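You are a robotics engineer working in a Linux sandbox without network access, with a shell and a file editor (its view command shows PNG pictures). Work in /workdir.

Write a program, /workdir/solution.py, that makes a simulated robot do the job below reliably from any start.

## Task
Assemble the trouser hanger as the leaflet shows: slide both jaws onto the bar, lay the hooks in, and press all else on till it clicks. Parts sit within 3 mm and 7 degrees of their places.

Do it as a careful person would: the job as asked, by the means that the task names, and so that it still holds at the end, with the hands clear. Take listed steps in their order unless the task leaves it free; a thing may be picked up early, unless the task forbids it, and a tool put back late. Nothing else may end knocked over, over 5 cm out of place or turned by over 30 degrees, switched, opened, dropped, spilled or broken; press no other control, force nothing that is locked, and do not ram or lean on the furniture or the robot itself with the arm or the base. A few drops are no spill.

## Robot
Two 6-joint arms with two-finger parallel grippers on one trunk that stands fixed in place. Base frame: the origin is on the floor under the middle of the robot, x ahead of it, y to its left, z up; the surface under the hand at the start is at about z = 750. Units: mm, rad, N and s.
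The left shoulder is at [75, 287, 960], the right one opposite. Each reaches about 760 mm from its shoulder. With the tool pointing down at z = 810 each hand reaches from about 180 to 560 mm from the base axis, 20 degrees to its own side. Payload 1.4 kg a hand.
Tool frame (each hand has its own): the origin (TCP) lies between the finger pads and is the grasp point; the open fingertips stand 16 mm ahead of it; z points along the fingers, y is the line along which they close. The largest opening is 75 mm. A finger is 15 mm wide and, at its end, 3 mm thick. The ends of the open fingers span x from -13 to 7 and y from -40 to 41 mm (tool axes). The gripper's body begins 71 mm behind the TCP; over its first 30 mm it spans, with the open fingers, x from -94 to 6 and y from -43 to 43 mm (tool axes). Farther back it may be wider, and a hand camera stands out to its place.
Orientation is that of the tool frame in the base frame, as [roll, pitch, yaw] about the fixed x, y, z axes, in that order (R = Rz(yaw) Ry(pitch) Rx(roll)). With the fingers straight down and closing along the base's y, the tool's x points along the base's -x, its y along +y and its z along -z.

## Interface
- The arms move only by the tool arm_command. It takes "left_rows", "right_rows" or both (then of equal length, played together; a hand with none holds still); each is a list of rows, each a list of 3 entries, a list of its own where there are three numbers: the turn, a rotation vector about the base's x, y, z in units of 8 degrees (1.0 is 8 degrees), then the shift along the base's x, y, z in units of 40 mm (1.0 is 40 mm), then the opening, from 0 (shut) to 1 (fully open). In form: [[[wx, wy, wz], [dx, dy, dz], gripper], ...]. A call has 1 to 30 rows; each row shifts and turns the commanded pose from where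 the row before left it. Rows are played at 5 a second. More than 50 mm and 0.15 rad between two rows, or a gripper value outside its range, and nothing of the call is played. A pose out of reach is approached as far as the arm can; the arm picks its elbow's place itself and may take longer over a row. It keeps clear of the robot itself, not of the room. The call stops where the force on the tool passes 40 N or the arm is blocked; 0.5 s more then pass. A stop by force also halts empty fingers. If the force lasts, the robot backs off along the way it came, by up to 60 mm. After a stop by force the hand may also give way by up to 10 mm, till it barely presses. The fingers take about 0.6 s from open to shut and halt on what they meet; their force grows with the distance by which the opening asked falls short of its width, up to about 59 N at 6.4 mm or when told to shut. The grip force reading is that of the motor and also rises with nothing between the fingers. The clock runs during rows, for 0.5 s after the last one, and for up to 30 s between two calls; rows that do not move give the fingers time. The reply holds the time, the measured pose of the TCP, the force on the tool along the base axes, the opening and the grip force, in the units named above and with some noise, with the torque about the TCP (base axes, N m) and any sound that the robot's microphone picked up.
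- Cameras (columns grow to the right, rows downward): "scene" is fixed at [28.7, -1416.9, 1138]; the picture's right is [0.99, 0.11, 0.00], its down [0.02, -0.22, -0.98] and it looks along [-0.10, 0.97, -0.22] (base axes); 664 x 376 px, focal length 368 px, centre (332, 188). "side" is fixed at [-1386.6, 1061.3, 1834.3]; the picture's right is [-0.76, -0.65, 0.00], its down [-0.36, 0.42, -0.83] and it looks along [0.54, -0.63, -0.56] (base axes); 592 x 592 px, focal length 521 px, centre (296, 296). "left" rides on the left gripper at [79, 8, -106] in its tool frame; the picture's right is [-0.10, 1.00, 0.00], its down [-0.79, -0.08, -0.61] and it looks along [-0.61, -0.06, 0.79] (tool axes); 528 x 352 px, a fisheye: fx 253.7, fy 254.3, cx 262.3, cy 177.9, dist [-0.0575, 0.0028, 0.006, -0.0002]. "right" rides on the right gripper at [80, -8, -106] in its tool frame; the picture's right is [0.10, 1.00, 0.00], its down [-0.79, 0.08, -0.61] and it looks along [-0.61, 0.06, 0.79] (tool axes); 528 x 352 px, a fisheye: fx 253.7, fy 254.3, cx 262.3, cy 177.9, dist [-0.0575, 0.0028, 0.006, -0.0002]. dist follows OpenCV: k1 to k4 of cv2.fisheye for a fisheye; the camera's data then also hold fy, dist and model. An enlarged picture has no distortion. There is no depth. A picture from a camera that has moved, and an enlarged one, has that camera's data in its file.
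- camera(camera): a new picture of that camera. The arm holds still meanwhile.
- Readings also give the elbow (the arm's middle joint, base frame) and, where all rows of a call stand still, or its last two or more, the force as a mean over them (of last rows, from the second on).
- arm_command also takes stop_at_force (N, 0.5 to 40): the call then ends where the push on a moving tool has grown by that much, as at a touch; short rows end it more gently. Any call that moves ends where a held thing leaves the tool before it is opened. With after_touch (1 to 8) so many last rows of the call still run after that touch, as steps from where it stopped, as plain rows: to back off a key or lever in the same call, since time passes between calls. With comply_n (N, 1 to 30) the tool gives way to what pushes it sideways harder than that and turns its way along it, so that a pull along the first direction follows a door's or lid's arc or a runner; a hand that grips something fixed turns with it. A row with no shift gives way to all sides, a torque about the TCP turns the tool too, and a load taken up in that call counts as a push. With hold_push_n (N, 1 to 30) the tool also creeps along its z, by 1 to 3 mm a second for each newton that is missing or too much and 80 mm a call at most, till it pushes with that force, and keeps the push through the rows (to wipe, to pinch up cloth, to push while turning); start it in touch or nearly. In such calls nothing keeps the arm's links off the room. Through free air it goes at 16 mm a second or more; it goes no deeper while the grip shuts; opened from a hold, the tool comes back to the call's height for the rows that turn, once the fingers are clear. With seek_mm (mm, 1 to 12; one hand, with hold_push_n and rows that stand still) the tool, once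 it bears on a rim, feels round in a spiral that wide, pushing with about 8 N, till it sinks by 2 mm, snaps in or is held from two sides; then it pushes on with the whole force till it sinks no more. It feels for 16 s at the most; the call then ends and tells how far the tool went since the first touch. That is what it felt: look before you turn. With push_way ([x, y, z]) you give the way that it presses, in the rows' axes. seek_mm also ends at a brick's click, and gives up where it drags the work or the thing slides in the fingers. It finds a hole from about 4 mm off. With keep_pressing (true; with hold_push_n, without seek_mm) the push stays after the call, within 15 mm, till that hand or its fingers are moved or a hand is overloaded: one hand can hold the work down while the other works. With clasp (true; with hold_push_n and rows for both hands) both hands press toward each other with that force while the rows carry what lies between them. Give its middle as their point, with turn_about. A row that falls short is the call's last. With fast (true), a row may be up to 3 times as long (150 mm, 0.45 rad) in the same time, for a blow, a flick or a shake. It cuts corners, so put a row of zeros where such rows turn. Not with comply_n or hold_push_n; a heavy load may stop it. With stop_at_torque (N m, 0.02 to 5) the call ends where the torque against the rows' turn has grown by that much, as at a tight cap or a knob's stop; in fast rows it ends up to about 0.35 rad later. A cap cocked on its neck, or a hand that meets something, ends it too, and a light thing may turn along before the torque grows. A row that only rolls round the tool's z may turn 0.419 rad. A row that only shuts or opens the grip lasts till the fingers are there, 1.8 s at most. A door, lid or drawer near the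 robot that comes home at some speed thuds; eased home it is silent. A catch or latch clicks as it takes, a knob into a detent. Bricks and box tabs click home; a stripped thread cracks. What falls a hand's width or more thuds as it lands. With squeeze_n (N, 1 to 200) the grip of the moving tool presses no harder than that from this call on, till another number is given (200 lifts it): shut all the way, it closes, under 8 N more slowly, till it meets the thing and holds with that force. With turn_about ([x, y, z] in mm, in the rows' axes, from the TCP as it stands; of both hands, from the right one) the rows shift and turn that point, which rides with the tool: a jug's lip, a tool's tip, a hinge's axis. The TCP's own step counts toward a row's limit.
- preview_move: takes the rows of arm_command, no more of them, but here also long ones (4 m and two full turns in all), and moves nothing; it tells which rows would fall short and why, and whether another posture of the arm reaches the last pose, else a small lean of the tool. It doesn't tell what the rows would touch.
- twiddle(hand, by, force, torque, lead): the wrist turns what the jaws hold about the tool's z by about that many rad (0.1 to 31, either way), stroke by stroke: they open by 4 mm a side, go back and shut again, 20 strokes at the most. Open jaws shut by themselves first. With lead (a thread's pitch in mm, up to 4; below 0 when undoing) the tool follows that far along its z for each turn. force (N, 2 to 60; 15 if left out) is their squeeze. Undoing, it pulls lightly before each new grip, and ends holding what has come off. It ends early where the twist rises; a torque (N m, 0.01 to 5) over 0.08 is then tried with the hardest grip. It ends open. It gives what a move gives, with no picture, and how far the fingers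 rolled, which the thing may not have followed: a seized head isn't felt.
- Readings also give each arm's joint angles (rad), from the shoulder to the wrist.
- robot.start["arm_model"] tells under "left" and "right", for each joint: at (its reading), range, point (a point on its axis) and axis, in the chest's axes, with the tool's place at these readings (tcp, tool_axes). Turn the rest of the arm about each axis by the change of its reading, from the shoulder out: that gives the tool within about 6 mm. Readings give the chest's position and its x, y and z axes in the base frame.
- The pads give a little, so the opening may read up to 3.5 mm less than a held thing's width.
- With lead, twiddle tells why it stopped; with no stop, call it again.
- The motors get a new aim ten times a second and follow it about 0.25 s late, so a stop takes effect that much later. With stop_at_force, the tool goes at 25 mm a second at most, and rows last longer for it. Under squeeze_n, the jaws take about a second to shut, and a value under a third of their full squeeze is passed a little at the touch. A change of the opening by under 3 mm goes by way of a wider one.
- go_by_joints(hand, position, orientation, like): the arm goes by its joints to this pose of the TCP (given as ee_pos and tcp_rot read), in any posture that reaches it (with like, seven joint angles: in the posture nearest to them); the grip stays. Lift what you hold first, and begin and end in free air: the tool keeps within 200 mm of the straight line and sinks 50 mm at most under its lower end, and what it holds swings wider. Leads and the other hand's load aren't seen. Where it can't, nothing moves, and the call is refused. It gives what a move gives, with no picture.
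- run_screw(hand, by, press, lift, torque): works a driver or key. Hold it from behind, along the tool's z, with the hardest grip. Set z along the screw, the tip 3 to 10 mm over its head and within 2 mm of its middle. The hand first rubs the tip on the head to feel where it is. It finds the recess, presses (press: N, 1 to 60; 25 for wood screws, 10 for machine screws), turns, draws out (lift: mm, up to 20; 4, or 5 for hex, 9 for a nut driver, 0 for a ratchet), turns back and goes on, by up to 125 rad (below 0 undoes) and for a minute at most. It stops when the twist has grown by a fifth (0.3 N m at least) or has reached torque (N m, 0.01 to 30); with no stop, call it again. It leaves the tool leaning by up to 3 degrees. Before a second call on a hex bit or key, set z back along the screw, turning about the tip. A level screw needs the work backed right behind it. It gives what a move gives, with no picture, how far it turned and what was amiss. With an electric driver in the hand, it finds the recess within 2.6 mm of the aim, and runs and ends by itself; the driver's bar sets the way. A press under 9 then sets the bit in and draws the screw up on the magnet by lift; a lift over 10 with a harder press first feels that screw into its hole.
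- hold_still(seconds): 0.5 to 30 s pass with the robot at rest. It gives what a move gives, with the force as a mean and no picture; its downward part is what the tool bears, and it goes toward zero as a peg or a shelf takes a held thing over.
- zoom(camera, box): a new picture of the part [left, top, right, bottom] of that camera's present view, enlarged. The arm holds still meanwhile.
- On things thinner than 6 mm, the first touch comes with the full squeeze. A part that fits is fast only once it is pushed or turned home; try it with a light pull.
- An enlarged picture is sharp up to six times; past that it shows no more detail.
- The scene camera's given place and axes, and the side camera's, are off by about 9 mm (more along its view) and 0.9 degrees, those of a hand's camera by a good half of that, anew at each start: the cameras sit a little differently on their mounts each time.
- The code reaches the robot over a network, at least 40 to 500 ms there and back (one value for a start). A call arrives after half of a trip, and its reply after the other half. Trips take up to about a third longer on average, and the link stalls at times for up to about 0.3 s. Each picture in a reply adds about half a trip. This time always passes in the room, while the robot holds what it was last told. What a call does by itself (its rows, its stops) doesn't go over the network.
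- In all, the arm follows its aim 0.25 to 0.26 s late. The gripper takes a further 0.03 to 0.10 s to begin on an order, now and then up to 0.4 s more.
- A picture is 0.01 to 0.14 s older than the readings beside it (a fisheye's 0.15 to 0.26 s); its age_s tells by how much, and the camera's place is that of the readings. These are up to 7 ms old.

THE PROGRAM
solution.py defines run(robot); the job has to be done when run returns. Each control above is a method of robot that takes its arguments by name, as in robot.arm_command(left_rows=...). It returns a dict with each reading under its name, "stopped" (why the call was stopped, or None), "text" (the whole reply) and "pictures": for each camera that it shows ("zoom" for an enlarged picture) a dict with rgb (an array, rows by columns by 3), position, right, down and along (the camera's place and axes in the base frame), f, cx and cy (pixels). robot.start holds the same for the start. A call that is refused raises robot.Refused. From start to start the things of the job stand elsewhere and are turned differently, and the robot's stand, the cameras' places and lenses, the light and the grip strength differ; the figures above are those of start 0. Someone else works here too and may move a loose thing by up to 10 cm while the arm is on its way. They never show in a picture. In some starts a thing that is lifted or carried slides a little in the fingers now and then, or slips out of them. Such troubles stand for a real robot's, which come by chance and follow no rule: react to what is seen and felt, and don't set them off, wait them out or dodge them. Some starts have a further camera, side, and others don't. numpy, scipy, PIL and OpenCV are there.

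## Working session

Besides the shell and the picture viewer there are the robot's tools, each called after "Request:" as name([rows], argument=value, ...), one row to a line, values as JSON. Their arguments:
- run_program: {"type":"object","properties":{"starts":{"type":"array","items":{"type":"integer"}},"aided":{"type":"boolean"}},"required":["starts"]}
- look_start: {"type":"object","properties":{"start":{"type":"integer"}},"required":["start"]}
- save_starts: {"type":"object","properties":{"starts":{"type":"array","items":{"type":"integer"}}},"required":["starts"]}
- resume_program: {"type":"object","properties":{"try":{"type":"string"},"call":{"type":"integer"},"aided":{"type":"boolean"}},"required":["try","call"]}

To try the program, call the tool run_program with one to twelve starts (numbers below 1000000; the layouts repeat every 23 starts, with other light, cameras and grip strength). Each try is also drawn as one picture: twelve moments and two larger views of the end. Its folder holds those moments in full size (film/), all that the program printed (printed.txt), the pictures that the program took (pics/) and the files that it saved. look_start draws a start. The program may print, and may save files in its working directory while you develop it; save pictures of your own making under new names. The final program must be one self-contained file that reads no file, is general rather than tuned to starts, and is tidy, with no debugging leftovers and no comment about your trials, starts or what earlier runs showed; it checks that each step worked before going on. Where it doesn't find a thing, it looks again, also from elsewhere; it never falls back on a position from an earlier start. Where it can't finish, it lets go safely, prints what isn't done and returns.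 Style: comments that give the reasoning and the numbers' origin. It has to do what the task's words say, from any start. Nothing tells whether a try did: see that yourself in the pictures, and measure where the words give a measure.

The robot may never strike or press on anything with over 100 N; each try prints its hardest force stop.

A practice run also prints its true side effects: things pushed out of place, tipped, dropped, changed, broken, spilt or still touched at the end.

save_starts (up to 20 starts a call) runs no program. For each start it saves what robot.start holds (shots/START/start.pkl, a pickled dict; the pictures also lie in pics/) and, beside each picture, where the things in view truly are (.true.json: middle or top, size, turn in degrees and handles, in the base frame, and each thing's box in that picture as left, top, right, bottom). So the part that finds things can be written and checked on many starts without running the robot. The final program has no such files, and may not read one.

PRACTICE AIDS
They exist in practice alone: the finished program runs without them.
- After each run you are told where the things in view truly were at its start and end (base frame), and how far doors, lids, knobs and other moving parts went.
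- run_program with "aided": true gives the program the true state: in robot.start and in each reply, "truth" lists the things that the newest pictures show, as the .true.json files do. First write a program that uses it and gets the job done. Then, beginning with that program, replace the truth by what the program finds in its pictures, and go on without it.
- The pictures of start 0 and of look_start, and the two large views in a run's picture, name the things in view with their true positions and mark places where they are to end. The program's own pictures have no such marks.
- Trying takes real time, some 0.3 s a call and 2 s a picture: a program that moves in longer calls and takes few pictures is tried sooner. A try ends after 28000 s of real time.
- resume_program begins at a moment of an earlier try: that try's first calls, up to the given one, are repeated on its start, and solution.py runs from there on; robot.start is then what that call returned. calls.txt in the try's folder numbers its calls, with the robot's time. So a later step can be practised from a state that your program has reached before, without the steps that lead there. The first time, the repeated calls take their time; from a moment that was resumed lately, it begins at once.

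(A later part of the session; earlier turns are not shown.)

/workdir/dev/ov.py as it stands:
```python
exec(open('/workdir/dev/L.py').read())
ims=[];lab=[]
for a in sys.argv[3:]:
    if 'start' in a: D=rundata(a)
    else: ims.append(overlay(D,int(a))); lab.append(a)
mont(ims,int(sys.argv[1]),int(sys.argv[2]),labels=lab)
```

Request:
run_program(starts=[100,101,102,103,104,105,106,107,108,109,110,111])

```text
start 100: the program ran to its end; ended at 1230 s after 1119 calls; force stops 0; side effects: none; picture: runs/032_start100/film.png
truly, at the start (base frame, mm): white hanger frame middle [457.0, -60.0, 759.0], turned -90.0 degrees; large grey hook middle [612.0, 39.0, 755.0], turned 87.0 degrees; small grey hook middle [629.0, -69.0, 756.0], turned 90.0 degrees; blue hanger jaw middle [484.0, 223.0, 761.0], turned -158.0 degrees; blue hanger jaw middle [340.0, -277.0, 761.0], turned 148.0 degrees; white neck cover middle [376.0, 293.0, 757.0], turned 35.0 degrees; red size button middle [536.0, -96.0, 755.0], turned -100.0 degrees; black grip pad middle [312.0, -59.0, 754.0], turned 136.0 degrees; white hanger lever middle [363.0, 53.0, 754.0], turned -161.0 degrees; wide steel spring middle [594.0, 186.0, 760.0], turned 80.0 degrees; grey end stop middle [496.0, 138.0, 757.0], turned 164.0 degrees; black grip pad middle [563.0, -56.0, 754.0], turned 164.0 degrees; white hanger lever middle [551.0, -245.0, 754.0], turned 3.0 degrees; wide steel spring middle [633.0, -266.0, 760.0], turned 159.0 degrees; grey end stop middle [547.0, -150.0, 757.0], turned 69.0 degrees; teal dryer arm middle [375.0, -559.0, 758.0], turned 2.0 degrees
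truly, at the end (base frame, mm): white hanger frame middle [389.0, 73.0, 759.0], turned -87.0 degrees; large grey hook middle [442.0, 75.0, 755.0], turned -88.0 degrees; small grey hook middle [348.0, 72.0, 756.0], turned -88.0 degrees; blue hanger jaw middle [356.0, 191.0, 761.0], turned -88.0 degrees; blue hanger jaw middle [366.0, -46.0, 761.0], turned -88.0 degrees; white neck cover middle [404.0, 74.0, 759.0], turned 92.0 degrees; red size button middle [377.0, 73.0, 767.0], turned 140.0 degrees; black grip pad middle [320.0, 190.0, 757.0], turned 94.0 degrees; white hanger lever middle [356.0, 191.0, 765.0], turned -88.0 degrees; wide steel spring middle [348.0, 191.0, 761.0], turned 92.0 degrees; grey end stop middle [370.0, 228.0, 757.0], turned 90.0 degrees; black grip pad middle [330.0, -47.0, 757.0], turned 91.0 degrees; white hanger lever middle [366.0, -46.0, 765.0], turned -88.0 degrees; wide steel spring middle [358.0, -46.0, 761.0], turned -88.0 degrees; grey end stop middle [384.0, -82.0, 757.0], turned 93.0 degrees; blue packet middle [375.0, 465.0, 758.0], turned -6.0 degrees
the small hook has slipped
OPEN: []
real 3317 cpu 83

start 101: the program ran to its end; ended at 1385 s after 1044 calls; force stops 0; side effects: none; picture: runs/032_start101/film.png
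truly, at the start (base frame, mm): white hanger frame middle [358.0, -45.0, 759.0], turned -103.0 degrees; large grey hook middle [537.0, 132.0, 755.0], turned -50.0 degrees; small grey hook middle [616.0, -88.0, 756.0], turned 147.0 degrees; blue hanger jaw middle [389.0, 228.0, 761.0], turned 79.0 degrees; blue hanger jaw middle [518.0, -284.0, 761.0], turned 30.0 degrees; white neck cover middle [237.0, 159.0, 757.0], turned 151.0 degrees; red size button middle [550.0, -410.0, 755.0], turned 44.0 degrees; black grip pad middle [601.0, 285.0, 754.0], turned 151.0 degrees; white hanger lever middle [334.0, 346.0, 754.0], turned 67.0 degrees; wide steel spring middle [531.0, 278.0, 760.0], turned 168.0 degrees; grey end stop middle [462.0, 295.0, 757.0], turned 37.0 degrees; black grip pad middle [413.0, -298.0, 754.0], turned 91.0 degrees; white hanger lever middle [312.0, -357.0, 754.0], turned 170.0 degrees; wide steel spring middle [457.0, -83.0, 760.0], turned -13.0 degrees; grey end stop middle [533.0, -28.0, 757.0], turned 60.0 degrees; blue packet middle [325.0, 465.0, 758.0], turned -6.0 degrees
truly, at the end (base frame, mm): white hanger frame middle [359.0, -46.0, 759.0], turned -102.0 degrees; large grey hook middle [411.0, -56.0, 755.0], turned -101.0 degrees; small grey hook middle [320.0, -37.0, 756.0], turned -103.0 degrees; blue hanger jaw middle [355.0, 74.0, 761.0], turned -101.0 degrees; blue hanger jaw middle [307.0, -156.0, 761.0], turned -103.0 degrees; white neck cover middle [374.0, -49.0, 759.0], turned -102.0 degrees; red size button middle [347.0, -44.0, 767.0], turned 128.0 degrees; white hanger lever middle [355.0, 74.0, 765.0], turned -101.0 degrees; wide steel spring middle [348.0, 76.0, 761.0], turned -102.0 degrees; grey end stop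 middle [379.0, 108.0, 757.0], turned -101.0 degrees; black grip pad middle [272.0, -148.0, 757.0], turned 76.0 degrees; white hanger lever middle [307.0, -156.0, 765.0], turned -103.0 degrees; wide steel spring middle [299.0, -154.0, 761.0], turned -103.0 degrees; grey end stop middle [315.0, -195.0, 757.0], turned 80.0 degrees; blue packet middle [325.0, 465.0, 758.0], turned -6.0 degrees; teal dryer arm middle [325.0, -559.0, 758.0], turned 2.0 degrees
truly, parts that move: brown mailer right inner wall turns from 90 (shut) to 0 (open) degrees: 0 at the start, 0 to 0 on the way, 0 at the end; brown mailer right front ear turns from 90 (shut) to 0 (open) degrees: -0 at the start, -0 to -0 on the way, -0 at the end
the pad has been moved
OPEN: []
real 3355 cpu 74

start 102: the program ran to its end; ended at 1250 s after 1066 calls; force stops 0; side effects: none; picture: runs/032_start102/film.png
truly, at the start (base frame, mm): white hanger frame middle [454.0, 22.0, 759.0], turned -169.0 degrees; large grey hook middle [609.0, 383.0, 755.0], turned 72.0 degrees; small grey hook middle [585.0, -100.0, 756.0], turned -11.0 degrees; blue hanger jaw middle [441.0, 257.0, 761.0], turned 177.0 degrees; blue hanger jaw middle [524.0, -223.0, 761.0], turned 25.0 degrees; white neck cover middle [667.0, 209.0, 757.0], turned 14.0 degrees; red size button middle [341.0, -106.0, 755.0], turned -31.0 degrees; black grip pad middle [525.0, 224.0, 754.0], turned -89.0 degrees; white hanger lever middle [459.0, 410.0, 754.0], turned -134.0 degrees; wide steel spring middle [634.0, 134.0, 760.0], turned -122.0 degrees; grey end stop middle [434.0, 111.0, 757.0], turned 84.0 degrees; black grip pad middle [429.0, -86.0, 754.0], turned 89.0 degrees; white hanger lever middle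 [391.0, -299.0, 754.0], turned -175.0 degrees; wide steel spring middle [470.0, -356.0, 760.0], turned 135.0 degrees; grey end stop middle [303.0, -176.0, 757.0], turned -102.0 degrees; blue packet middle [375.0, 515.0, 758.0], turned -6.0 degrees
truly, at the end (base frame, mm): white hanger frame middle [369.0, 67.0, 759.0], turned -88.0 degrees; large grey hook middle [422.0, 70.0, 755.0], turned -87.0 degrees; small grey hook middle [328.0, 66.0, 756.0], turned -89.0 degrees; blue hanger jaw middle [336.0, 185.0, 761.0], turned -88.0 degrees; blue hanger jaw middle [345.0, -51.0, 761.0], turned -90.0 degrees; white neck cover middle [384.0, 68.0, 759.0], turned -88.0 degrees; red size button middle [357.0, 67.0, 767.0], turned -171.0 degrees; black grip pad middle [300.0, 184.0, 757.0], turned -88.0 degrees; white hanger lever middle [336.0, 185.0, 765.0], turned -88.0 degrees; wide steel spring middle [328.0, 185.0, 761.0], turned -88.0 degrees; grey end stop middle [351.0, 222.0, 757.0], turned 91.0 degrees; black grip pad middle [309.0, -51.0, 757.0], turned 91.0 degrees; white hanger lever middle [345.0, -51.0, 765.0], turned -89.0 degrees; wide steel spring middle [337.0, -51.0, 761.0], turned 91.0 degrees; grey end stop middle [363.0, -88.0, 757.0], turned -88.0 degrees; teal dryer arm middle [375.0, -509.0, 758.0], turned 2.0 degrees
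OPEN: []
real 3193 cpu 73

start 103: the program ran to its end; ended at 1528 s after 1267 calls; force stops 0; side effects: none; picture: runs/032_start103/film.png
truly, at the start (base frame, mm): white hanger frame middle [489.0, 33.0, 759.0], turned -82.0 degrees; large grey hook middle [625.0, 10.0, 755.0], turned 50.0 degrees; small grey hook middle [357.0, -107.0, 756.0], turned 67.0 degrees; blue hanger jaw middle [477.0, 318.0, 761.0], turned 20.0 degrees; blue hanger jaw middle [617.0, -235.0, 761.0], turned -173.0 degrees; white neck cover middle [401.0, 361.0, 757.0], turned -27.0 degrees; red size button middle [511.0, -303.0, 755.0], turned -8.0 degrees; black grip pad middle [404.0, -35.0, 754.0], turned -78.0 degrees; white hanger lever middle [603.0, 165.0, 754.0], turned 10.0 degrees; wide steel spring middle [314.0, 207.0, 760.0], turned 64.0 degrees; grey end stop middle [339.0, -2.0, 757.0], turned -110.0 degrees; black grip pad middle [502.0, -213.0, 754.0], turned -105.0 degrees; white hanger lever middle [449.0, -205.0, 754.0], turned 1.0 degrees; wide steel spring middle [654.0, -125.0, 760.0], turned -37.0 degrees; grey end stop middle [302.0, 114.0, 757.0], turned 128.0 degrees; teal dryer arm middle [375.0, -459.0, 758.0], turned 2.0 degrees
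truly, at the end (base frame, mm): white hanger frame middle [399.0, 82.0, 759.0], turned -77.0 degrees; large grey hook middle [451.0, 94.0, 755.0], turned -78.0 degrees; small grey hook middle [360.0, 74.0, 756.0], turned -79.0 degrees; blue hanger jaw middle [346.0, 192.0, 761.0], turned -76.0 degrees; blue hanger jaw middle [398.0, -39.0, 761.0], turned -78.0 degrees; white neck cover middle [414.0, 86.0, 759.0], turned -77.0 degrees; red size button middle [387.0, 80.0, 767.0], turned -125.0 degrees; black grip pad middle [311.0, 183.0, 757.0], turned 104.0 degrees; white hanger lever middle [346.0, 192.0, 765.0], turned -76.0 degrees; wide steel spring middle [339.0, 190.0, 761.0], turned 104.0 degrees; grey end stop middle [421.0, -71.0, 757.0], turned -75.0 degrees; black grip pad middle [362.0, -46.0, 757.0], turned -81.0 degrees; white hanger lever middle [398.0, -39.0, 765.0], turned -78.0 degrees; wide steel spring middle [390.0, -40.0, 761.0], turned -77.0 degrees; grey end stop middle [354.0, 231.0, 757.0], turned 102.0 degrees; teal dryer arm middle [375.0, -459.0, 758.0], turned 2.0 degrees
the jaw is no longer where it was
the jaw has slipped
OPEN: []
real 3636 cpu 109

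start 104: the program ran to its end; ended at 1196 s after 1027 calls; force stops 0; side effects: none; picture: runs/032_start104/film.png
truly, at the start (base frame, mm): white hanger frame middle [399.0, -9.0, 759.0], turned -89.0 degrees; large grey hook middle [594.0, 203.0, 755.0], turned -14.0 degrees; small grey hook middle [301.0, 66.0, 756.0], turned -42.0 degrees; blue hanger jaw middle [404.0, 312.0, 761.0], turned -14.0 degrees; blue hanger jaw middle [356.0, -219.0, 761.0], turned 82.0 degrees; white neck cover middle [416.0, 443.0, 757.0], turned 116.0 degrees; red size button middle [552.0, 4.0, 755.0], turned 73.0 degrees; black grip pad middle [290.0, 182.0, 754.0], turned 28.0 degrees; white hanger lever middle [275.0, 326.0, 754.0], turned 163.0 degrees; grey end stop middle [236.0, 146.0, 757.0], turned 6.0 degrees; black grip pad middle [447.0, -456.0, 754.0], turned -111.0 degrees; white hanger lever middle [290.0, -31.0, 754.0], turned 86.0 degrees; wide steel spring middle [566.0, -141.0, 760.0], turned 75.0 degrees; grey end stop middle [509.0, -53.0, 757.0], turned -139.0 degrees; blue packet middle [325.0, 515.0, 758.0], turned -6.0 degrees; yellow packet middle [455.0, 525.0, 758.0], turned 6.0 degrees
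truly, at the end (base frame, mm): white hanger frame middle [389.0, 66.0, 759.0], turned -92.0 degrees; large grey hook middle [442.0, 64.0, 755.0], turned -92.0 degrees; small grey hook middle [349.0, 67.0, 756.0], turned -92.0 degrees; blue hanger jaw middle [365.0, 185.0, 761.0], turned -90.0 degrees; blue hanger jaw middle [358.0, -51.0, 761.0], turned -92.0 degrees; white neck cover middle [404.0, 65.0, 759.0], turned 88.0 degrees; red size button middle [377.0, 66.0, 767.0], turned 63.0 degrees; white hanger lever middle [365.0, 185.0, 765.0], turned -91.0 degrees; wide steel spring middle [357.0, 185.0, 761.0], turned 90.0 degrees; grey end stop middle [382.0, 221.0, 757.0], turned -93.0 degrees; black grip pad middle [322.0, -49.0, 757.0], turned -93.0 degrees; white hanger lever middle [358.0, -51.0, 765.0], turned -92.0 degrees; wide steel spring middle [350.0, -50.0, 761.0], turned 89.0 degrees; grey end stop middle [372.0, -89.0, 757.0], turned -91.0 degrees; blue packet middle [325.0, 515.0, 758.0], turned -6.0 degrees; teal dryer arm middle [325.0, -509.0, 758.0], turned 2.0 degrees
truly, parts that move: brown mailer right inner wall turns from 90 (shut) to 0 (open) degrees: 0 at the start, 0 to 0 on the way, 0 at the end
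the small hook has been moved
OPEN: []
real 3065 cpu 75

start 105: the program ran to its end; ended at 1552 s after 1256 calls; force stops 0; side effects: none; picture: runs/032_start105/film.png
truly, at the start (base frame, mm): white hanger frame middle [457.0, 40.0, 759.0], turned -90.0 degrees; large grey hook middle [603.0, 153.0, 755.0], turned 177.0 degrees; small grey hook middle [288.0, -45.0, 756.0], turned 153.0 degrees; blue hanger jaw middle [347.0, 98.0, 761.0], turned 84.0 degrees; blue hanger jaw middle [379.0, -72.0, 761.0], turned -176.0 degrees; white neck cover middle [449.0, 428.0, 757.0], turned -171.0 degrees; red size button middle [634.0, -77.0, 755.0], turned 149.0 degrees; black grip pad middle [438.0, 257.0, 754.0], turned -149.0 degrees; white hanger lever middle [333.0, 327.0, 754.0], turned -56.0 degrees; wide steel spring middle [566.0, 47.0, 760.0], turned 89.0 degrees; grey end stop middle [526.0, 270.0, 757.0], turned -63.0 degrees; black grip pad middle [312.0, -140.0, 754.0], turned 110.0 degrees; white hanger lever middle [358.0, -340.0, 754.0], turned 13.0 degrees; wide steel spring middle [508.0, -238.0, 760.0], turned -78.0 degrees; grey end stop middle [515.0, -293.0, 757.0], turned 172.0 degrees; blue packet middle [375.0, 565.0, 758.0], turned -6.0 degrees
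truly, at the end (base frame, mm): white hanger frame middle [369.0, 67.0, 759.0], turned -92.0 degrees; large grey hook middle [422.0, 66.0, 755.0], turned -90.0 degrees; small grey hook middle [328.0, 68.0, 756.0], turned -91.0 degrees; blue hanger jaw middle [345.0, 187.0, 761.0], turned -90.0 degrees; blue hanger jaw middle [337.0, -50.0, 761.0], turned -92.0 degrees; white neck cover middle [384.0, 66.0, 759.0], turned 88.0 degrees; red size button middle [357.0, 67.0, 767.0], turned 120.0 degrees; black grip pad middle [309.0, 187.0, 757.0], turned -90.0 degrees; white hanger lever middle [345.0, 186.0, 765.0], turned -89.0 degrees; wide steel spring middle [337.0, 187.0, 761.0], turned 90.0 degrees; grey end stop middle [362.0, 222.0, 757.0], turned -92.0 degrees; black grip pad middle [301.0, -49.0, 757.0], turned 87.0 degrees; white hanger lever middle [337.0, -50.0, 765.0], turned -92.0 degrees; wide steel spring middle [329.0, -50.0, 761.0], turned -92.0 degrees; grey end stop middle [352.0, -88.0, 757.0], turned -92.0 degrees; teal dryer arm middle [375.0, -459.0, 758.0], turned 2.0 degrees
the button has been moved
OPEN: []
real 3687 cpu 82

start 106: the program ran to its end; ended at 1174 s after 1042 calls; force stops 0; side effects: none; picture: runs/032_start106/film.png
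truly, at the start (base frame, mm): white hanger frame middle [447.0, 134.0, 759.0], turned 174.0 degrees; large grey hook middle [577.0, 281.0, 755.0], turned 44.0 degrees; small grey hook middle [567.0, -76.0, 756.0], turned 92.0 degrees; blue hanger jaw middle [315.0, 368.0, 761.0], turned 172.0 degrees; blue hanger jaw middle [452.0, -86.0, 761.0], turned -175.0 degrees; white neck cover middle [583.0, 457.0, 757.0], turned 90.0 degrees; red size button middle [339.0, -134.0, 755.0], turned -154.0 degrees; black grip pad middle [494.0, 332.0, 754.0], turned -83.0 degrees; white hanger lever middle [442.0, 440.0, 754.0], turned 24.0 degrees; wide steel spring middle [432.0, 214.0, 760.0], turned -19.0 degrees; grey end stop middle [381.0, 321.0, 757.0], turned -23.0 degrees; white hanger lever middle [308.0, -246.0, 754.0], turned -93.0 degrees; wide steel spring middle [378.0, -62.0, 760.0], turned -75.0 degrees; grey end stop middle [255.0, 23.0, 757.0], turned 73.0 degrees; teal dryer arm middle [325.0, -409.0, 758.0], turned 2.0 degrees; teal dryer arm middle [325.0, -473.0, 758.0], turned 180.0 degrees
truly, at the end (base frame, mm): white hanger frame middle [366.0, 67.0, 759.0], turned -101.0 degrees; large grey hook middle [418.0, 57.0, 755.0], turned -101.0 degrees; small grey hook middle [326.0, 75.0, 756.0], turned -102.0 degrees; blue hanger jaw middle [360.0, 188.0, 761.0], turned -99.0 degrees; blue hanger jaw middle [316.0, -44.0, 761.0], turned -103.0 degrees; white neck cover middle [381.0, 64.0, 759.0], turned 80.0 degrees; red size button middle [354.0, 69.0, 767.0], turned 64.0 degrees; white hanger lever middle [360.0, 188.0, 765.0], turned -99.0 degrees; wide steel spring middle [352.0, 190.0, 761.0], turned -99.0 degrees; grey end stop middle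 [383.0, 222.0, 757.0], turned -101.0 degrees; black grip pad middle [281.0, -36.0, 757.0], turned -103.0 degrees; white hanger lever middle [316.0, -44.0, 765.0], turned -102.0 degrees; wide steel spring middle [308.0, -42.0, 761.0], turned -102.0 degrees; grey end stop middle [325.0, -83.0, 757.0], turned 77.0 degrees; teal dryer arm middle [325.0, -473.0, 758.0], turned 180.0 degrees; teal dryer arm middle [325.0, -409.0, 758.0], turned 2.0 degrees
OPEN: []
real 3246 cpu 75

start 107: the program ran to its end; ended at 1418 s after 1216 calls; force stops 0; side effects: none; picture: runs/032_start107/film.png
truly, at the start (base frame, mm): white hanger frame middle [457.0, 90.0, 759.0], turned -90.0 degrees; large grey hook middle [573.0, 244.0, 755.0], turned 131.0 degrees; small grey hook middle [474.0, -152.0, 756.0], turned -84.0 degrees; blue hanger jaw middle [356.0, 370.0, 761.0], turned -123.0 degrees; blue hanger jaw middle [608.0, -35.0, 761.0], turned 2.0 degrees; white neck cover middle [328.0, 229.0, 757.0], turned -51.0 degrees; red size button middle [461.0, -273.0, 755.0], turned -123.0 degrees; black grip pad middle [359.0, 91.0, 754.0], turned 56.0 degrees; white hanger lever middle [503.0, 485.0, 754.0], turned 93.0 degrees; wide steel spring middle [515.0, 370.0, 760.0], turned 5.0 degrees; grey end stop middle [522.0, 152.0, 757.0], turned 154.0 degrees; black grip pad middle [588.0, 108.0, 754.0], turned 2.0 degrees; white hanger lever middle [663.0, -207.0, 754.0], turned -178.0 degrees; wide steel spring middle [334.0, 30.0, 760.0], turned 26.0 degrees; grey end stop middle [300.0, 87.0, 757.0], turned 95.0 degrees; teal dryer arm middle [375.0, -409.0, 758.0], turned 2.0 degrees
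truly, at the end (base frame, mm): white hanger frame middle [418.0, 37.0, 759.0], turned -101.0 degrees; large grey hook middle [470.0, 27.0, 755.0], turned -100.0 degrees; small grey hook middle [378.0, 44.0, 756.0], turned -100.0 degrees; blue hanger jaw middle [413.0, 158.0, 761.0], turned -99.0 degrees; blue hanger jaw middle [368.0, -74.0, 761.0], turned -103.0 degrees; white neck cover middle [433.0, 34.0, 759.0], turned -101.0 degrees; red size button middle [406.0, 39.0, 767.0], turned 128.0 degrees; black grip pad middle [333.0, -66.0, 757.0], turned -104.0 degrees; white hanger lever middle [413.0, 158.0, 765.0], turned -100.0 degrees; wide steel spring middle [406.0, 160.0, 761.0], turned 81.0 degrees; grey end stop middle [436.0, 191.0, 757.0], turned 79.0 degrees; black grip pad middle [378.0, 164.0, 757.0], turned -100.0 degrees; white hanger lever middle [368.0, -74.0, 765.0], turned -103.0 degrees; wide steel spring middle [360.0, -72.0, 761.0], turned -103.0 degrees; grey end stop middle [376.0, -113.0, 757.0], turned 79.0 degrees; teal dryer arm middle [375.0, -473.0, 758.0], turned 180.0 degrees
the jaw is no longer where it was
OPEN: []
real 3523 cpu 95

start 108: the program ran to its end; ended at 1175 s after 1014 calls; force stops 0; side effects: none; picture: runs/032_start108/film.png
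truly, at the start (base frame, mm): white hanger frame middle [422.0, 86.0, 759.0], turned -92.0 degrees; large grey hook middle [537.0, 46.0, 755.0], turned -39.0 degrees; small grey hook middle [308.0, -191.0, 756.0], turned -52.0 degrees; blue hanger jaw middle [475.0, 326.0, 761.0], turned 2.0 degrees; blue hanger jaw middle [399.0, -339.0, 761.0], turned 108.0 degrees; white neck cover middle [251.0, 340.0, 757.0], turned -5.0 degrees; red size button middle [318.0, -87.0, 755.0], turned 104.0 degrees; black grip pad middle [263.0, 383.0, 754.0], turned -158.0 degrees; white hanger lever middle [325.0, 316.0, 754.0], turned -20.0 degrees; wide steel spring middle [475.0, 412.0, 760.0], turned -65.0 degrees; grey end stop middle [572.0, 501.0, 757.0], turned 136.0 degrees; black grip pad middle [573.0, -129.0, 754.0], turned 66.0 degrees; white hanger lever middle [493.0, -165.0, 754.0], turned 102.0 degrees; wide steel spring middle [413.0, -270.0, 760.0], turned 96.0 degrees; grey end stop middle [323.0, 118.0, 757.0], turned -29.0 degrees; teal dryer arm middle [325.0, -409.0, 758.0], turned 2.0 degrees
truly, at the end (base frame, mm): white hanger frame middle [422.0, 86.0, 759.0], turned -92.0 degrees; large grey hook middle [475.0, 84.0, 755.0], turned -91.0 degrees; small grey hook middle [382.0, 88.0, 756.0], turned -93.0 degrees; blue hanger jaw middle [398.0, 206.0, 761.0], turned -93.0 degrees; blue hanger jaw middle [391.0, -30.0, 761.0], turned -92.0 degrees; white neck cover middle [438.0, 85.0, 759.0], turned -92.0 degrees; red size button middle [410.0, 86.0, 767.0], turned -30.0 degrees; white hanger lever middle [398.0, 206.0, 765.0], turned -93.0 degrees; wide steel spring middle [390.0, 206.0, 761.0], turned -92.0 degrees; grey end stop middle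 [415.0, 241.0, 757.0], turned -94.0 degrees; black grip pad middle [355.0, -29.0, 757.0], turned 88.0 degrees; white hanger lever middle [391.0, -30.0, 765.0], turned -91.0 degrees; wide steel spring middle [383.0, -30.0, 761.0], turned 88.0 degrees; grey end stop middle [406.0, -69.0, 757.0], turned -91.0 degrees; teal dryer arm middle [325.0, -473.0, 758.0], turned 180.0 degrees; teal dryer arm middle [325.0, -409.0, 758.0], turned 2.0 degrees
OPEN: []
real 3083 cpu 70

start 109: the program ran to its end; ended at 1345 s after 1208 calls; force stops 0; side effects: none; picture: runs/032_start109/film.png
truly, at the start (base frame, mm): white hanger frame middle [453.0, -55.0, 759.0], turned -91.0 degrees; large grey hook middle [556.0, 60.0, 755.0], turned -6.0 degrees; small grey hook middle [570.0, -126.0, 756.0], turned 105.0 degrees; blue hanger jaw middle [314.0, 51.0, 761.0], turned 45.0 degrees; blue hanger jaw middle [381.0, -345.0, 761.0], turned 60.0 degrees; white neck cover middle [506.0, 245.0, 757.0], turned -15.0 degrees; red size button middle [313.0, -428.0, 755.0], turned -79.0 degrees; black grip pad middle [512.0, 160.0, 754.0], turned -88.0 degrees; white hanger lever middle [333.0, 151.0, 754.0], turned -112.0 degrees; wide steel spring middle [334.0, 262.0, 760.0], turned -18.0 degrees; grey end stop middle [350.0, -82.0, 757.0], turned -145.0 degrees; black grip pad middle [368.0, -247.0, 754.0], turned 107.0 degrees; white hanger lever middle [633.0, -381.0, 754.0], turned 48.0 degrees; wide steel spring middle [293.0, -119.0, 760.0], turned 99.0 degrees; grey end stop middle [382.0, -150.0, 757.0], turned 84.0 degrees; teal dryer arm middle [375.0, -559.0, 758.0], turned 2.0 degrees
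truly, at the end (base frame, mm): white hanger frame middle [429.0, 56.0, 759.0], turned -89.0 degrees; large grey hook middle [482.0, 58.0, 755.0], turned -88.0 degrees; small grey hook middle [389.0, 56.0, 756.0], turned -90.0 degrees; blue hanger jaw middle [398.0, 174.0, 761.0], turned -89.0 degrees; blue hanger jaw middle [404.0, -62.0, 761.0], turned -90.0 degrees; white neck cover middle [444.0, 56.0, 759.0], turned -89.0 degrees; red size button middle [417.0, 56.0, 767.0], turned -44.0 degrees; black grip pad middle [362.0, 173.0, 757.0], turned -89.0 degrees; white hanger lever middle [398.0, 174.0, 765.0], turned -89.0 degrees; wide steel spring middle [390.0, 174.0, 761.0], turned -89.0 degrees; grey end stop middle [413.0, 211.0, 757.0], turned 89.0 degrees; black grip pad middle [368.0, -62.0, 757.0], turned 88.0 degrees; white hanger lever middle [404.0, -62.0, 765.0], turned -90.0 degrees; wide steel spring middle [396.0, -62.0, 761.0], turned 89.0 degrees; grey end stop middle [421.0, -99.0, 757.0], turned 89.0 degrees; blue packet middle [375.0, 465.0, 758.0], turned -6.0 degrees
truly, parts that move: brown mailer right inner wall turns from 90 (shut) to 0 (open) degrees: 0 at the start, 0 to 0 on the way, 0 at the end
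the fingers did not get round the large hook
OPEN: []
real 3496 cpu 80

start 110: the program ran to its end; ended at 1539 s after 1198 calls; force stops 0; side effects: none; picture: runs/032_start110/film.png
truly, at the start (base frame, mm): white hanger frame middle [454.0, -114.0, 759.0], turned -87.0 degrees; large grey hook middle [581.0, 53.0, 755.0], turned -60.0 degrees; small grey hook middle [331.0, -244.0, 756.0], turned 170.0 degrees; blue hanger jaw middle [593.0, 214.0, 761.0], turned -133.0 degrees; blue hanger jaw middle [468.0, -523.0, 761.0], turned -153.0 degrees; white neck cover middle [386.0, 97.0, 757.0], turned -29.0 degrees; red size button middle [607.0, -233.0, 755.0], turned -44.0 degrees; black grip pad middle [362.0, 29.0, 754.0], turned 14.0 degrees; white hanger lever middle [317.0, -34.0, 754.0], turned -94.0 degrees; wide steel spring middle [614.0, -135.0, 760.0], turned 149.0 degrees; grey end stop middle [461.0, 84.0, 757.0], turned 160.0 degrees; black grip pad middle [558.0, -521.0, 754.0], turned -67.0 degrees; white hanger lever middle [354.0, -498.0, 754.0], turned 114.0 degrees; wide steel spring middle [273.0, -308.0, 760.0], turned -93.0 degrees; grey end stop middle [348.0, -313.0, 757.0], turned -84.0 degrees; blue packet middle [375.0, 415.0, 758.0], turned -6.0 degrees
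truly, at the end (base frame, mm): white hanger frame middle [391.0, 56.0, 759.0], turned -79.0 degrees; large grey hook middle [443.0, 66.0, 755.0], turned -80.0 degrees; small grey hook middle [351.0, 49.0, 756.0], turned -80.0 degrees; blue hanger jaw middle [342.0, 166.0, 761.0], turned -80.0 degrees; blue hanger jaw middle [385.0, -65.0, 761.0], turned -80.0 degrees; white neck cover middle [406.0, 59.0, 759.0], turned 100.0 degrees; red size button middle [379.0, 54.0, 767.0], turned 38.0 degrees; black grip pad middle [306.0, 160.0, 757.0], turned 100.0 degrees; white hanger lever middle [342.0, 166.0, 765.0], turned -80.0 degrees; wide steel spring middle [334.0, 165.0, 761.0], turned 100.0 degrees; grey end stop middle [350.0, 206.0, 757.0], turned 99.0 degrees; black grip pad middle [349.0, -71.0, 757.0], turned -80.0 degrees; white hanger lever middle [385.0, -65.0, 765.0], turned -80.0 degrees; wide steel spring middle [377.0, -66.0, 761.0], turned -80.0 degrees; grey end stop middle [408.0, -98.0, 757.0], turned 103.0 degrees; blue packet middle [375.0, 415.0, 758.0], turned -6.0 degrees
OPEN: []
real 3703 cpu 80

start 111: the program ran to its end; ended at 1675 s after 1334 calls; force stops 0; side effects: none; picture: runs/032_start111/film.png
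truly, at the start (base frame, mm): white hanger frame middle [529.0, 102.0, 759.0], turned -86.0 degrees; large grey hook middle [395.0, 242.0, 755.0], turned -21.0 degrees; small grey hook middle [667.0, 25.0, 756.0], turned 88.0 degrees; blue hanger jaw middle [398.0, 31.0, 761.0], turned 164.0 degrees; blue hanger jaw middle [508.0, -142.0, 761.0], turned 179.0 degrees; white neck cover middle [686.0, 127.0, 757.0], turned 110.0 degrees; red size button middle [435.0, -147.0, 755.0], turned 56.0 degrees; black grip pad middle [678.0, 234.0, 754.0], turned 177.0 degrees; white hanger lever middle [686.0, 322.0, 754.0], turned -120.0 degrees; wide steel spring middle [561.0, 514.0, 760.0], turned 162.0 degrees; grey end stop middle [405.0, 114.0, 757.0], turned -176.0 degrees; black grip pad middle [328.0, -206.0, 754.0], turned -32.0 degrees; white hanger lever middle [548.0, -249.0, 754.0], turned 47.0 degrees; wide steel spring middle [448.0, -349.0, 760.0], turned -67.0 degrees; grey end stop middle [507.0, -337.0, 757.0], turned 65.0 degrees; teal dryer arm middle [425.0, -459.0, 758.0], turned 2.0 degrees
truly, at the end (base frame, mm): white hanger frame middle [420.0, -64.0, 759.0], turned -90.0 degrees; large grey hook middle [474.0, -64.0, 755.0], turned -89.0 degrees; small grey hook middle [380.0, -65.0, 756.0], turned -90.0 degrees; blue hanger jaw middle [391.0, 53.0, 761.0], turned -88.0 degrees; blue hanger jaw middle [393.0, -183.0, 761.0], turned -91.0 degrees; white neck cover middle [436.0, -64.0, 759.0], turned 90.0 degrees; red size button middle [408.0, -65.0, 767.0], turned 70.0 degrees; white hanger lever middle [391.0, 53.0, 765.0], turned -88.0 degrees; wide steel spring middle [383.0, 53.0, 761.0], turned 92.0 degrees; grey end stop middle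 [407.0, 90.0, 757.0], turned 90.0 degrees; black grip pad middle [357.0, -183.0, 757.0], turned -92.0 degrees; white hanger lever middle [393.0, -183.0, 765.0], turned -91.0 degrees; wide steel spring middle [385.0, -183.0, 761.0], turned -91.0 degrees; grey end stop middle [409.0, -220.0, 757.0], turned 91.0 degrees; teal dryer arm middle [425.0, -459.0, 758.0], turned 2.0 degrees; teal dryer arm middle [425.0, -523.0, 758.0], turned 180.0 degrees
truly, parts that move: brown mailer right inner wall turns from 90 (shut) to 0 (open) degrees: 0 at the start, 0 to 0 on the way, 0 at the end; brown mailer right front ear turns from 90 (shut) to 0 (open) degrees: -0 at the start, -0 to -0 on the way, -0 at the end
the jaw has been moved
OPEN: []
real 3763 cpu 88
```

```bash
cd /workdir; for s in 100 103 107 109; do echo "== $s"; grep -B4 -A5 "SETBACK" runs/032_start$s/log.txt | grep -v "CHECKP\|====" | sed 's/hold([^)]*) //; s/  */ /g' | cut -c1-130; done; for s in 100 101 102 103 104 105 106 107 108 109 110 111; do echo -n "$s: RIM $(grep -c RIM runs/032_start$s/log.txt) press_on $(grep -c '>> press_on' runs/032_start$s/log.txt) snap $(grep -c snap runs/032_start$s/log.txt) reex $(grep -c '>> reexamine' runs/032_start$s/log.txt) adj $(grep -c '>> adjust' runs/032_start$s/log.txt) other: "; grep heard runs/032_start$s/log.txt | grep -v "'snap'" | tr '\n' ' '; grep "\] jaw \[" runs/032_start$s/log.txt | tail -2 | sed 's/.*jaw//; s/  */ /g' | tr '\n' ' '; echo; done
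```

```text
== 100
[208 p130 182s] fit locate small hook 0.96/400 [ 0.1 -5.61 -2.93] [ 0.5 0.2 -0.2]
[210 p131 184s] fit locate small hook 0.98/342 [ 0.18 -6.76 -3.07] [0.5 0.3 0. ]
[224 p132 198s] fit refit small hook 0.25/156 [ 0.23 -1.22 0.13] [ 0.9 -0. 1.7]
[224 p132 198s] fit refit small hook 0.15/150 [0.54 0.33 0.51] [-1.8 -1.5 -1.1]
[224 p132 198s] SETBACK the small hook has slipped
[225 p132 199s] >> set_down <right lean 35 cost 0.0 at [599. -78.] 89>
[235 p133 211s] >> look_for small hook
== 103
[541 p228 613s] fit locate jaw 0.94/424 [-0.97 -0.54 -1.15] [0.1 0.1 0.1]
[543 p229 616s] fit locate jaw 0.94/415 [-1.52 -0.48 -0.84] [0.1 0.2 0. ]
[553 p230 627s] >> set_down <right lean 20 cost 2.3 at [ 341. -200.] -90>
[568 p233 647s] fit locate jaw 0.53/427 [-2.45 -0.58 -2.58] [ 1.9 0.1 -1.6]
[568 p233 647s] SETBACK the jaw is no longer where it was
[568 p233 647s] >> look_for jaw
[578 p241 652s] comb []
[588 p249 662s] comb []
--
[598 p257 673s] >> pick jaw <right lean 0 cost 0.2 at [ 341. -201.] -90>
[609 p261 690s] fit refit jaw 0.47/331 [0.13 0.43 0.06] [ 0.5 -0.1 -0.1]
[609 p261 690s] fit refit jaw 0.48/331 [ 0.21 -0.27 0.09] [ 0.5 -0.2 -0.1]
[609 p261 690s] SETBACK the jaw has slipped
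[610 p261 691s] >> set_down <right lean 0 cost 0.0 at [ 341. -201.] -90>
[620 p262 703s] >> look_for jaw
[630 p270 706s] comb []
== 107
[463 p184 503s] >> pick jaw <left lean 0 cost 0.3 at [380. 355.] -125>
[469 p186 515s] fit locate jaw 0.48/370 [ 0.8 -0.28 0.44] [0.1 0.1 2.4]
[469 p186 515s] SETBACK the jaw is no longer where it was
[469 p186 515s] >> look_for jaw
[484 p199 519s] comb []
[496 p209 530s] comb [(np.float64(0.8), 'jaw', False, array([366., 363., 761.])), (np.float64(0.76), 'jaw', False, array([366., 36
== 109
[269 p146 261s] >> set_aside large hook
[269 p146 261s] >> pick large hook <left lean -10 cost 2.6 at [544. 13.] -4>
[275 p148 274s] fit locate large hook 0.89/532 [ 0.09 0.69 -2.35] [-0.8 0.5 0. ]
[277 p149 276s] fit locate large hook 0.92/536 [-0.09 0.61 -1.86] [-0.7 0.4 0. ]
[291 p149 291s] SETBACK the fingers did not get round the large hook
[293 p149 294s] >> set_aside large hook
[293 p149 294s] >> pick large hook <left lean -20 cost 2.9 at [546. 9.] -5>
[315 p153 317s] >> set_down <left lean -20 cost 1.0 at [425. 310.] 0>
100: RIM 0 press_on 2 snap 10 reex 0 adj 1 other:  [-118.49 0.76 0.29] -0.35 0.79  [118.12 0.4 -0.01] -0.09 0.78 
101: RIM 0 press_on 2 snap 10 reex 0 adj 1 other:  [-117.27 -0.05 0.08] 0.3 0.82  [118.89 -0.12 0.34] -1.15 0.85 
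102: RIM 2 press_on 2 snap 10 reex 0 adj 1 other:  [-118.54 0.54 0.08] -0.64 0.82  [118.12 0.05 0.22] -1.49 0.79 
103: RIM 0 press_on 2 snap 10 reex 0 adj 2 other:  [-118.36 0.46 0.31] 1.19 0.77  [117.76 0.49 -0.05] -0.57 0.82 
104: RIM 0 press_on 0 snap 10 reex 0 adj 1 other:  [-118.32 0.47 0.34] 1.09 0.77  [117.54 0.04 0.32] -0.49 0.79 
105: RIM 4 press_on 2 snap 10 reex 0 adj 2 other:  [-119.36 0.41 -0.17] 2.04 0.76  [118.01 0.13 0.21] -0.95 0.77 
106: RIM 1 press_on 1 snap 10 reex 0 adj 2 other:  [-118.7 -0.06 0.51] 2.07 0.8  [118.69 -0.01 0.37] -1.65 0.88 
107: RIM 1 press_on 1 snap 10 reex 0 adj 2 other:  [-119.08 0.55 -0.33] 1.31 0.83  [118.15 0.23 0.22] -2.06 0.8 
108: RIM 2 press_on 2 snap 10 reex 0 adj 0 other:  [-118.43 0.22 0.55] -0.8 0.73  [116.85 0.82 -0.16] 0.17 0.79 
109: RIM 1 press_on 2 snap 10 reex 0 adj 1 other:  [-118.02 0.04 0.2 ] -0.37 0.8  [117.64 0.33 -0.15] -1.82 0.84 
110: RIM 1 press_on 2 snap 10 reex 0 adj 1 other:  [-117. 0.1 0.39] -0.05 0.79  [117.97 -0.05 -0.15] -0.61 0.81 
111: RIM 0 press_on 2 snap 10 reex 0 adj 2 other:  [-117.81 0.3 0.02] 1.52 0.74  [118.54 -0.11 0.24] -1.16 0.8 
```

View /workdir/runs/032_start103/film.png

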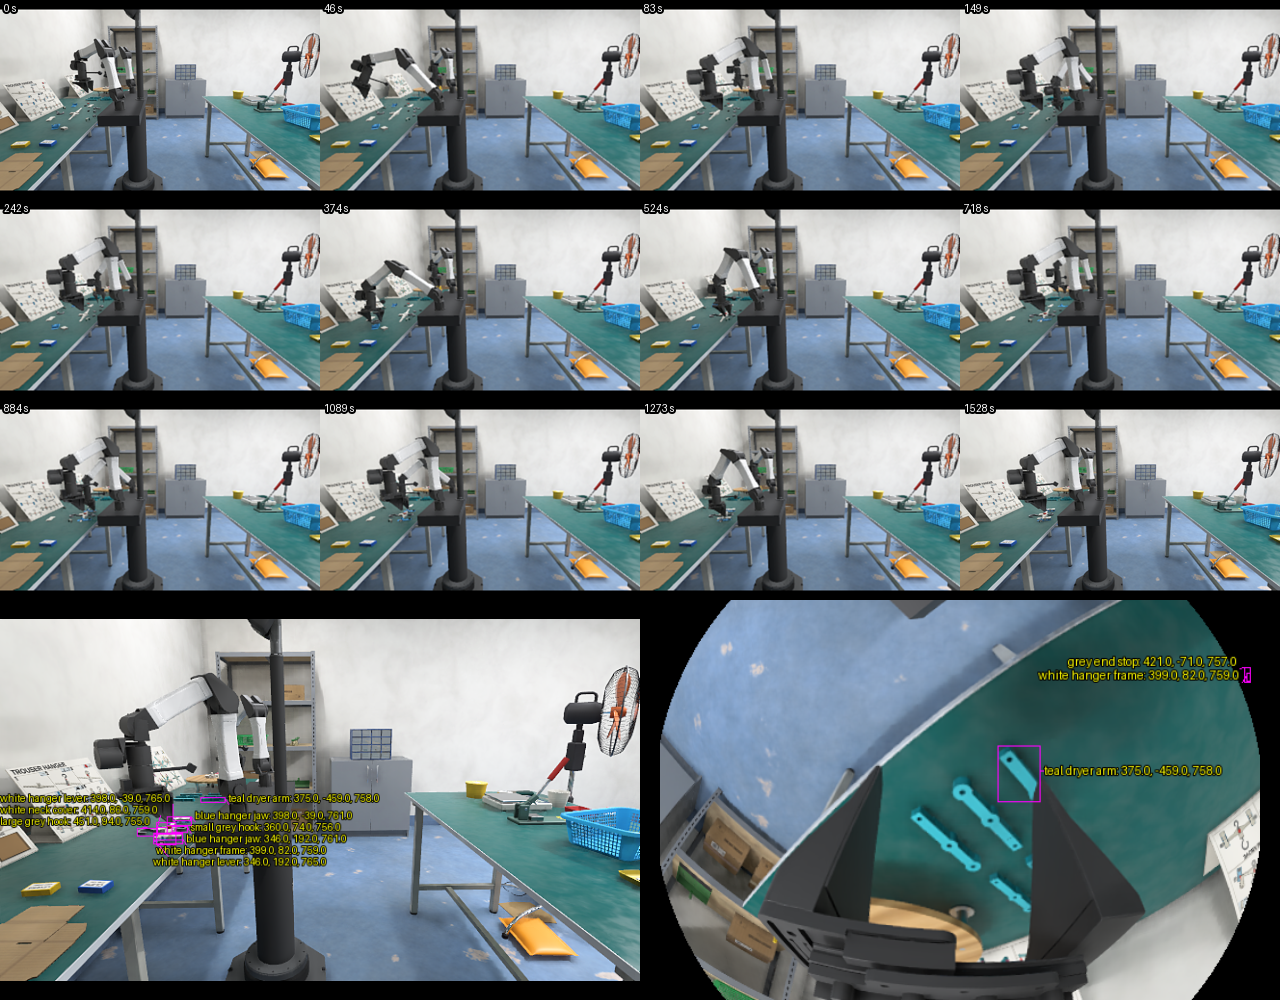

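```bash
cd /workdir; python3 dev/ov.py 4 400 032_start103 233 260 261 032_start107 185 186 032_start100 130 131 132; dev/lg 032_start103 620 720 | head -30; dev/lg 032_start100 200 290
```

```text
[620 p262] >> look_for jaw
[630 p270] comb []
[640 p278] comb []
[650 p286] comb [(np.float64(0.81), 'jaw', False, array([322., -201., 761.]))]
[650 p286] >> pick jaw <right lean 10 cost 0.7 at [338. -201.] -90>
[664 p290] fit refit jaw 0.51/333 [0.18 0.06 -0.13] [0.6 0.1 0. ]
[664 p290] fit refit jaw 0.51/330 [-0.91 0. -0.29] [0.9 -1.4 2.5]
[664 p290] >> slide_on jaw on the right <right lean 10 cost 0.6 at [414. -111.] -80>
[668 p292] fit refit jaw 0.64/333 [-0.03 0.04 -0.06] [0. 0.1 -0.1]
[668 p292] fit refit jaw 0.49/375 [-0.31 -0.13 0.08] [0.3 -3. 0.9]
[676 p294] jaw [166.85 1.03 0.15] 4.43 0.82
[678 p295] jaw [145.43 0.78 0.12] 2.24 0.81
[680 p296] fit sight_jaw jaw 0.89/342 [0.62 0.4 0.2 ] [0.5 0.1 -2. ]
[680 p296] jaw [125.1 0.43 0.25] 1.94 0.89
[682 p297] fit sight_jaw jaw 0.92/344 [0.32 -0.18 0.15] [0.6 0.1 -2.2]
[682 p297] jaw [121.49 0.34 0.16] 1.78 0.92
[689 p298] fit sight_jaw jaw 0.91/345 [0.52 -0.46 0.19] [0.4 0.1 -2. ]
[689 p298] jaw [116.74 0.3 0.21] 1.95 0.91
[692 p299] jaw [117.98 0.23 0.19] 0.9 0.88
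[695 p300] jaw [118.23 0.22 0.06] 0.94 0.89
[695 p300] >> pick pad <left lean 0 cost 0.3 at [302. -51.] 179>
[714 p306] >> insert pad on the left <left lean 0 cost 0.3 at [306. 181.] -79>
[718 p308] jaw [-117.44 0.25 0.12] -1.59 0.88
[204 p128] fit locate frame 0.74/366 [0.02 -0.19 1.54] [0.5 -0.4 -0.1]
[204 p128] >> pick small hook <right lean 35 cost 5.2 at [599. -78.] 89>
[208 p130] fit locate small hook 0.96/400 [0.1 -5.61 -2.93] [0.5 0.2 -0.2]
[210 p131] fit locate small hook 0.98/342 [0.18 -6.76 -3.07] [0.5 0.3 0. ]
[224 p132] fit refit small hook 0.25/156 [0.23 -1.22 0.13] [0.9 -0. 1.7]
[224 p132] fit refit small hook 0.15/150 [0.54 0.33 0.51] [-1.8 -1.5 -1.1]
[224 p132] SETBACK the small hook has slipped
[225 p132] >> set_down <right lean 35 cost 0.0 at [599. -78.] 89>
[235 p133] >> look_for small hook
[239 p135] >> pick small hook <right lean 35 cost 5.8 at [599. -76.] 91>
[262 p139] fit refit small hook 0.99/142 [0.17 -0.7 -0.09] [-2.3 -1.1 1.2]
[262 p139] >> set_down <right lean 35 cost 5.4 at [461. -101.] 30>
[272 p141] >> pick small hook <right lean 0 cost 0.5 at [462. -100.] 30>
[277 p143] fit locate small hook 0.93/407 [-0.29 0.95 -1.29] [0.6 -0.5 -0.1]
[279 p144] fit locate small hook 0.93/406 [-0.23 0.82 -1.43] [0.7 -0.3 -0.1]
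[286 p145] >> insert small hook <right lean 0 cost 0.8 at [378. 69.] -90>
```

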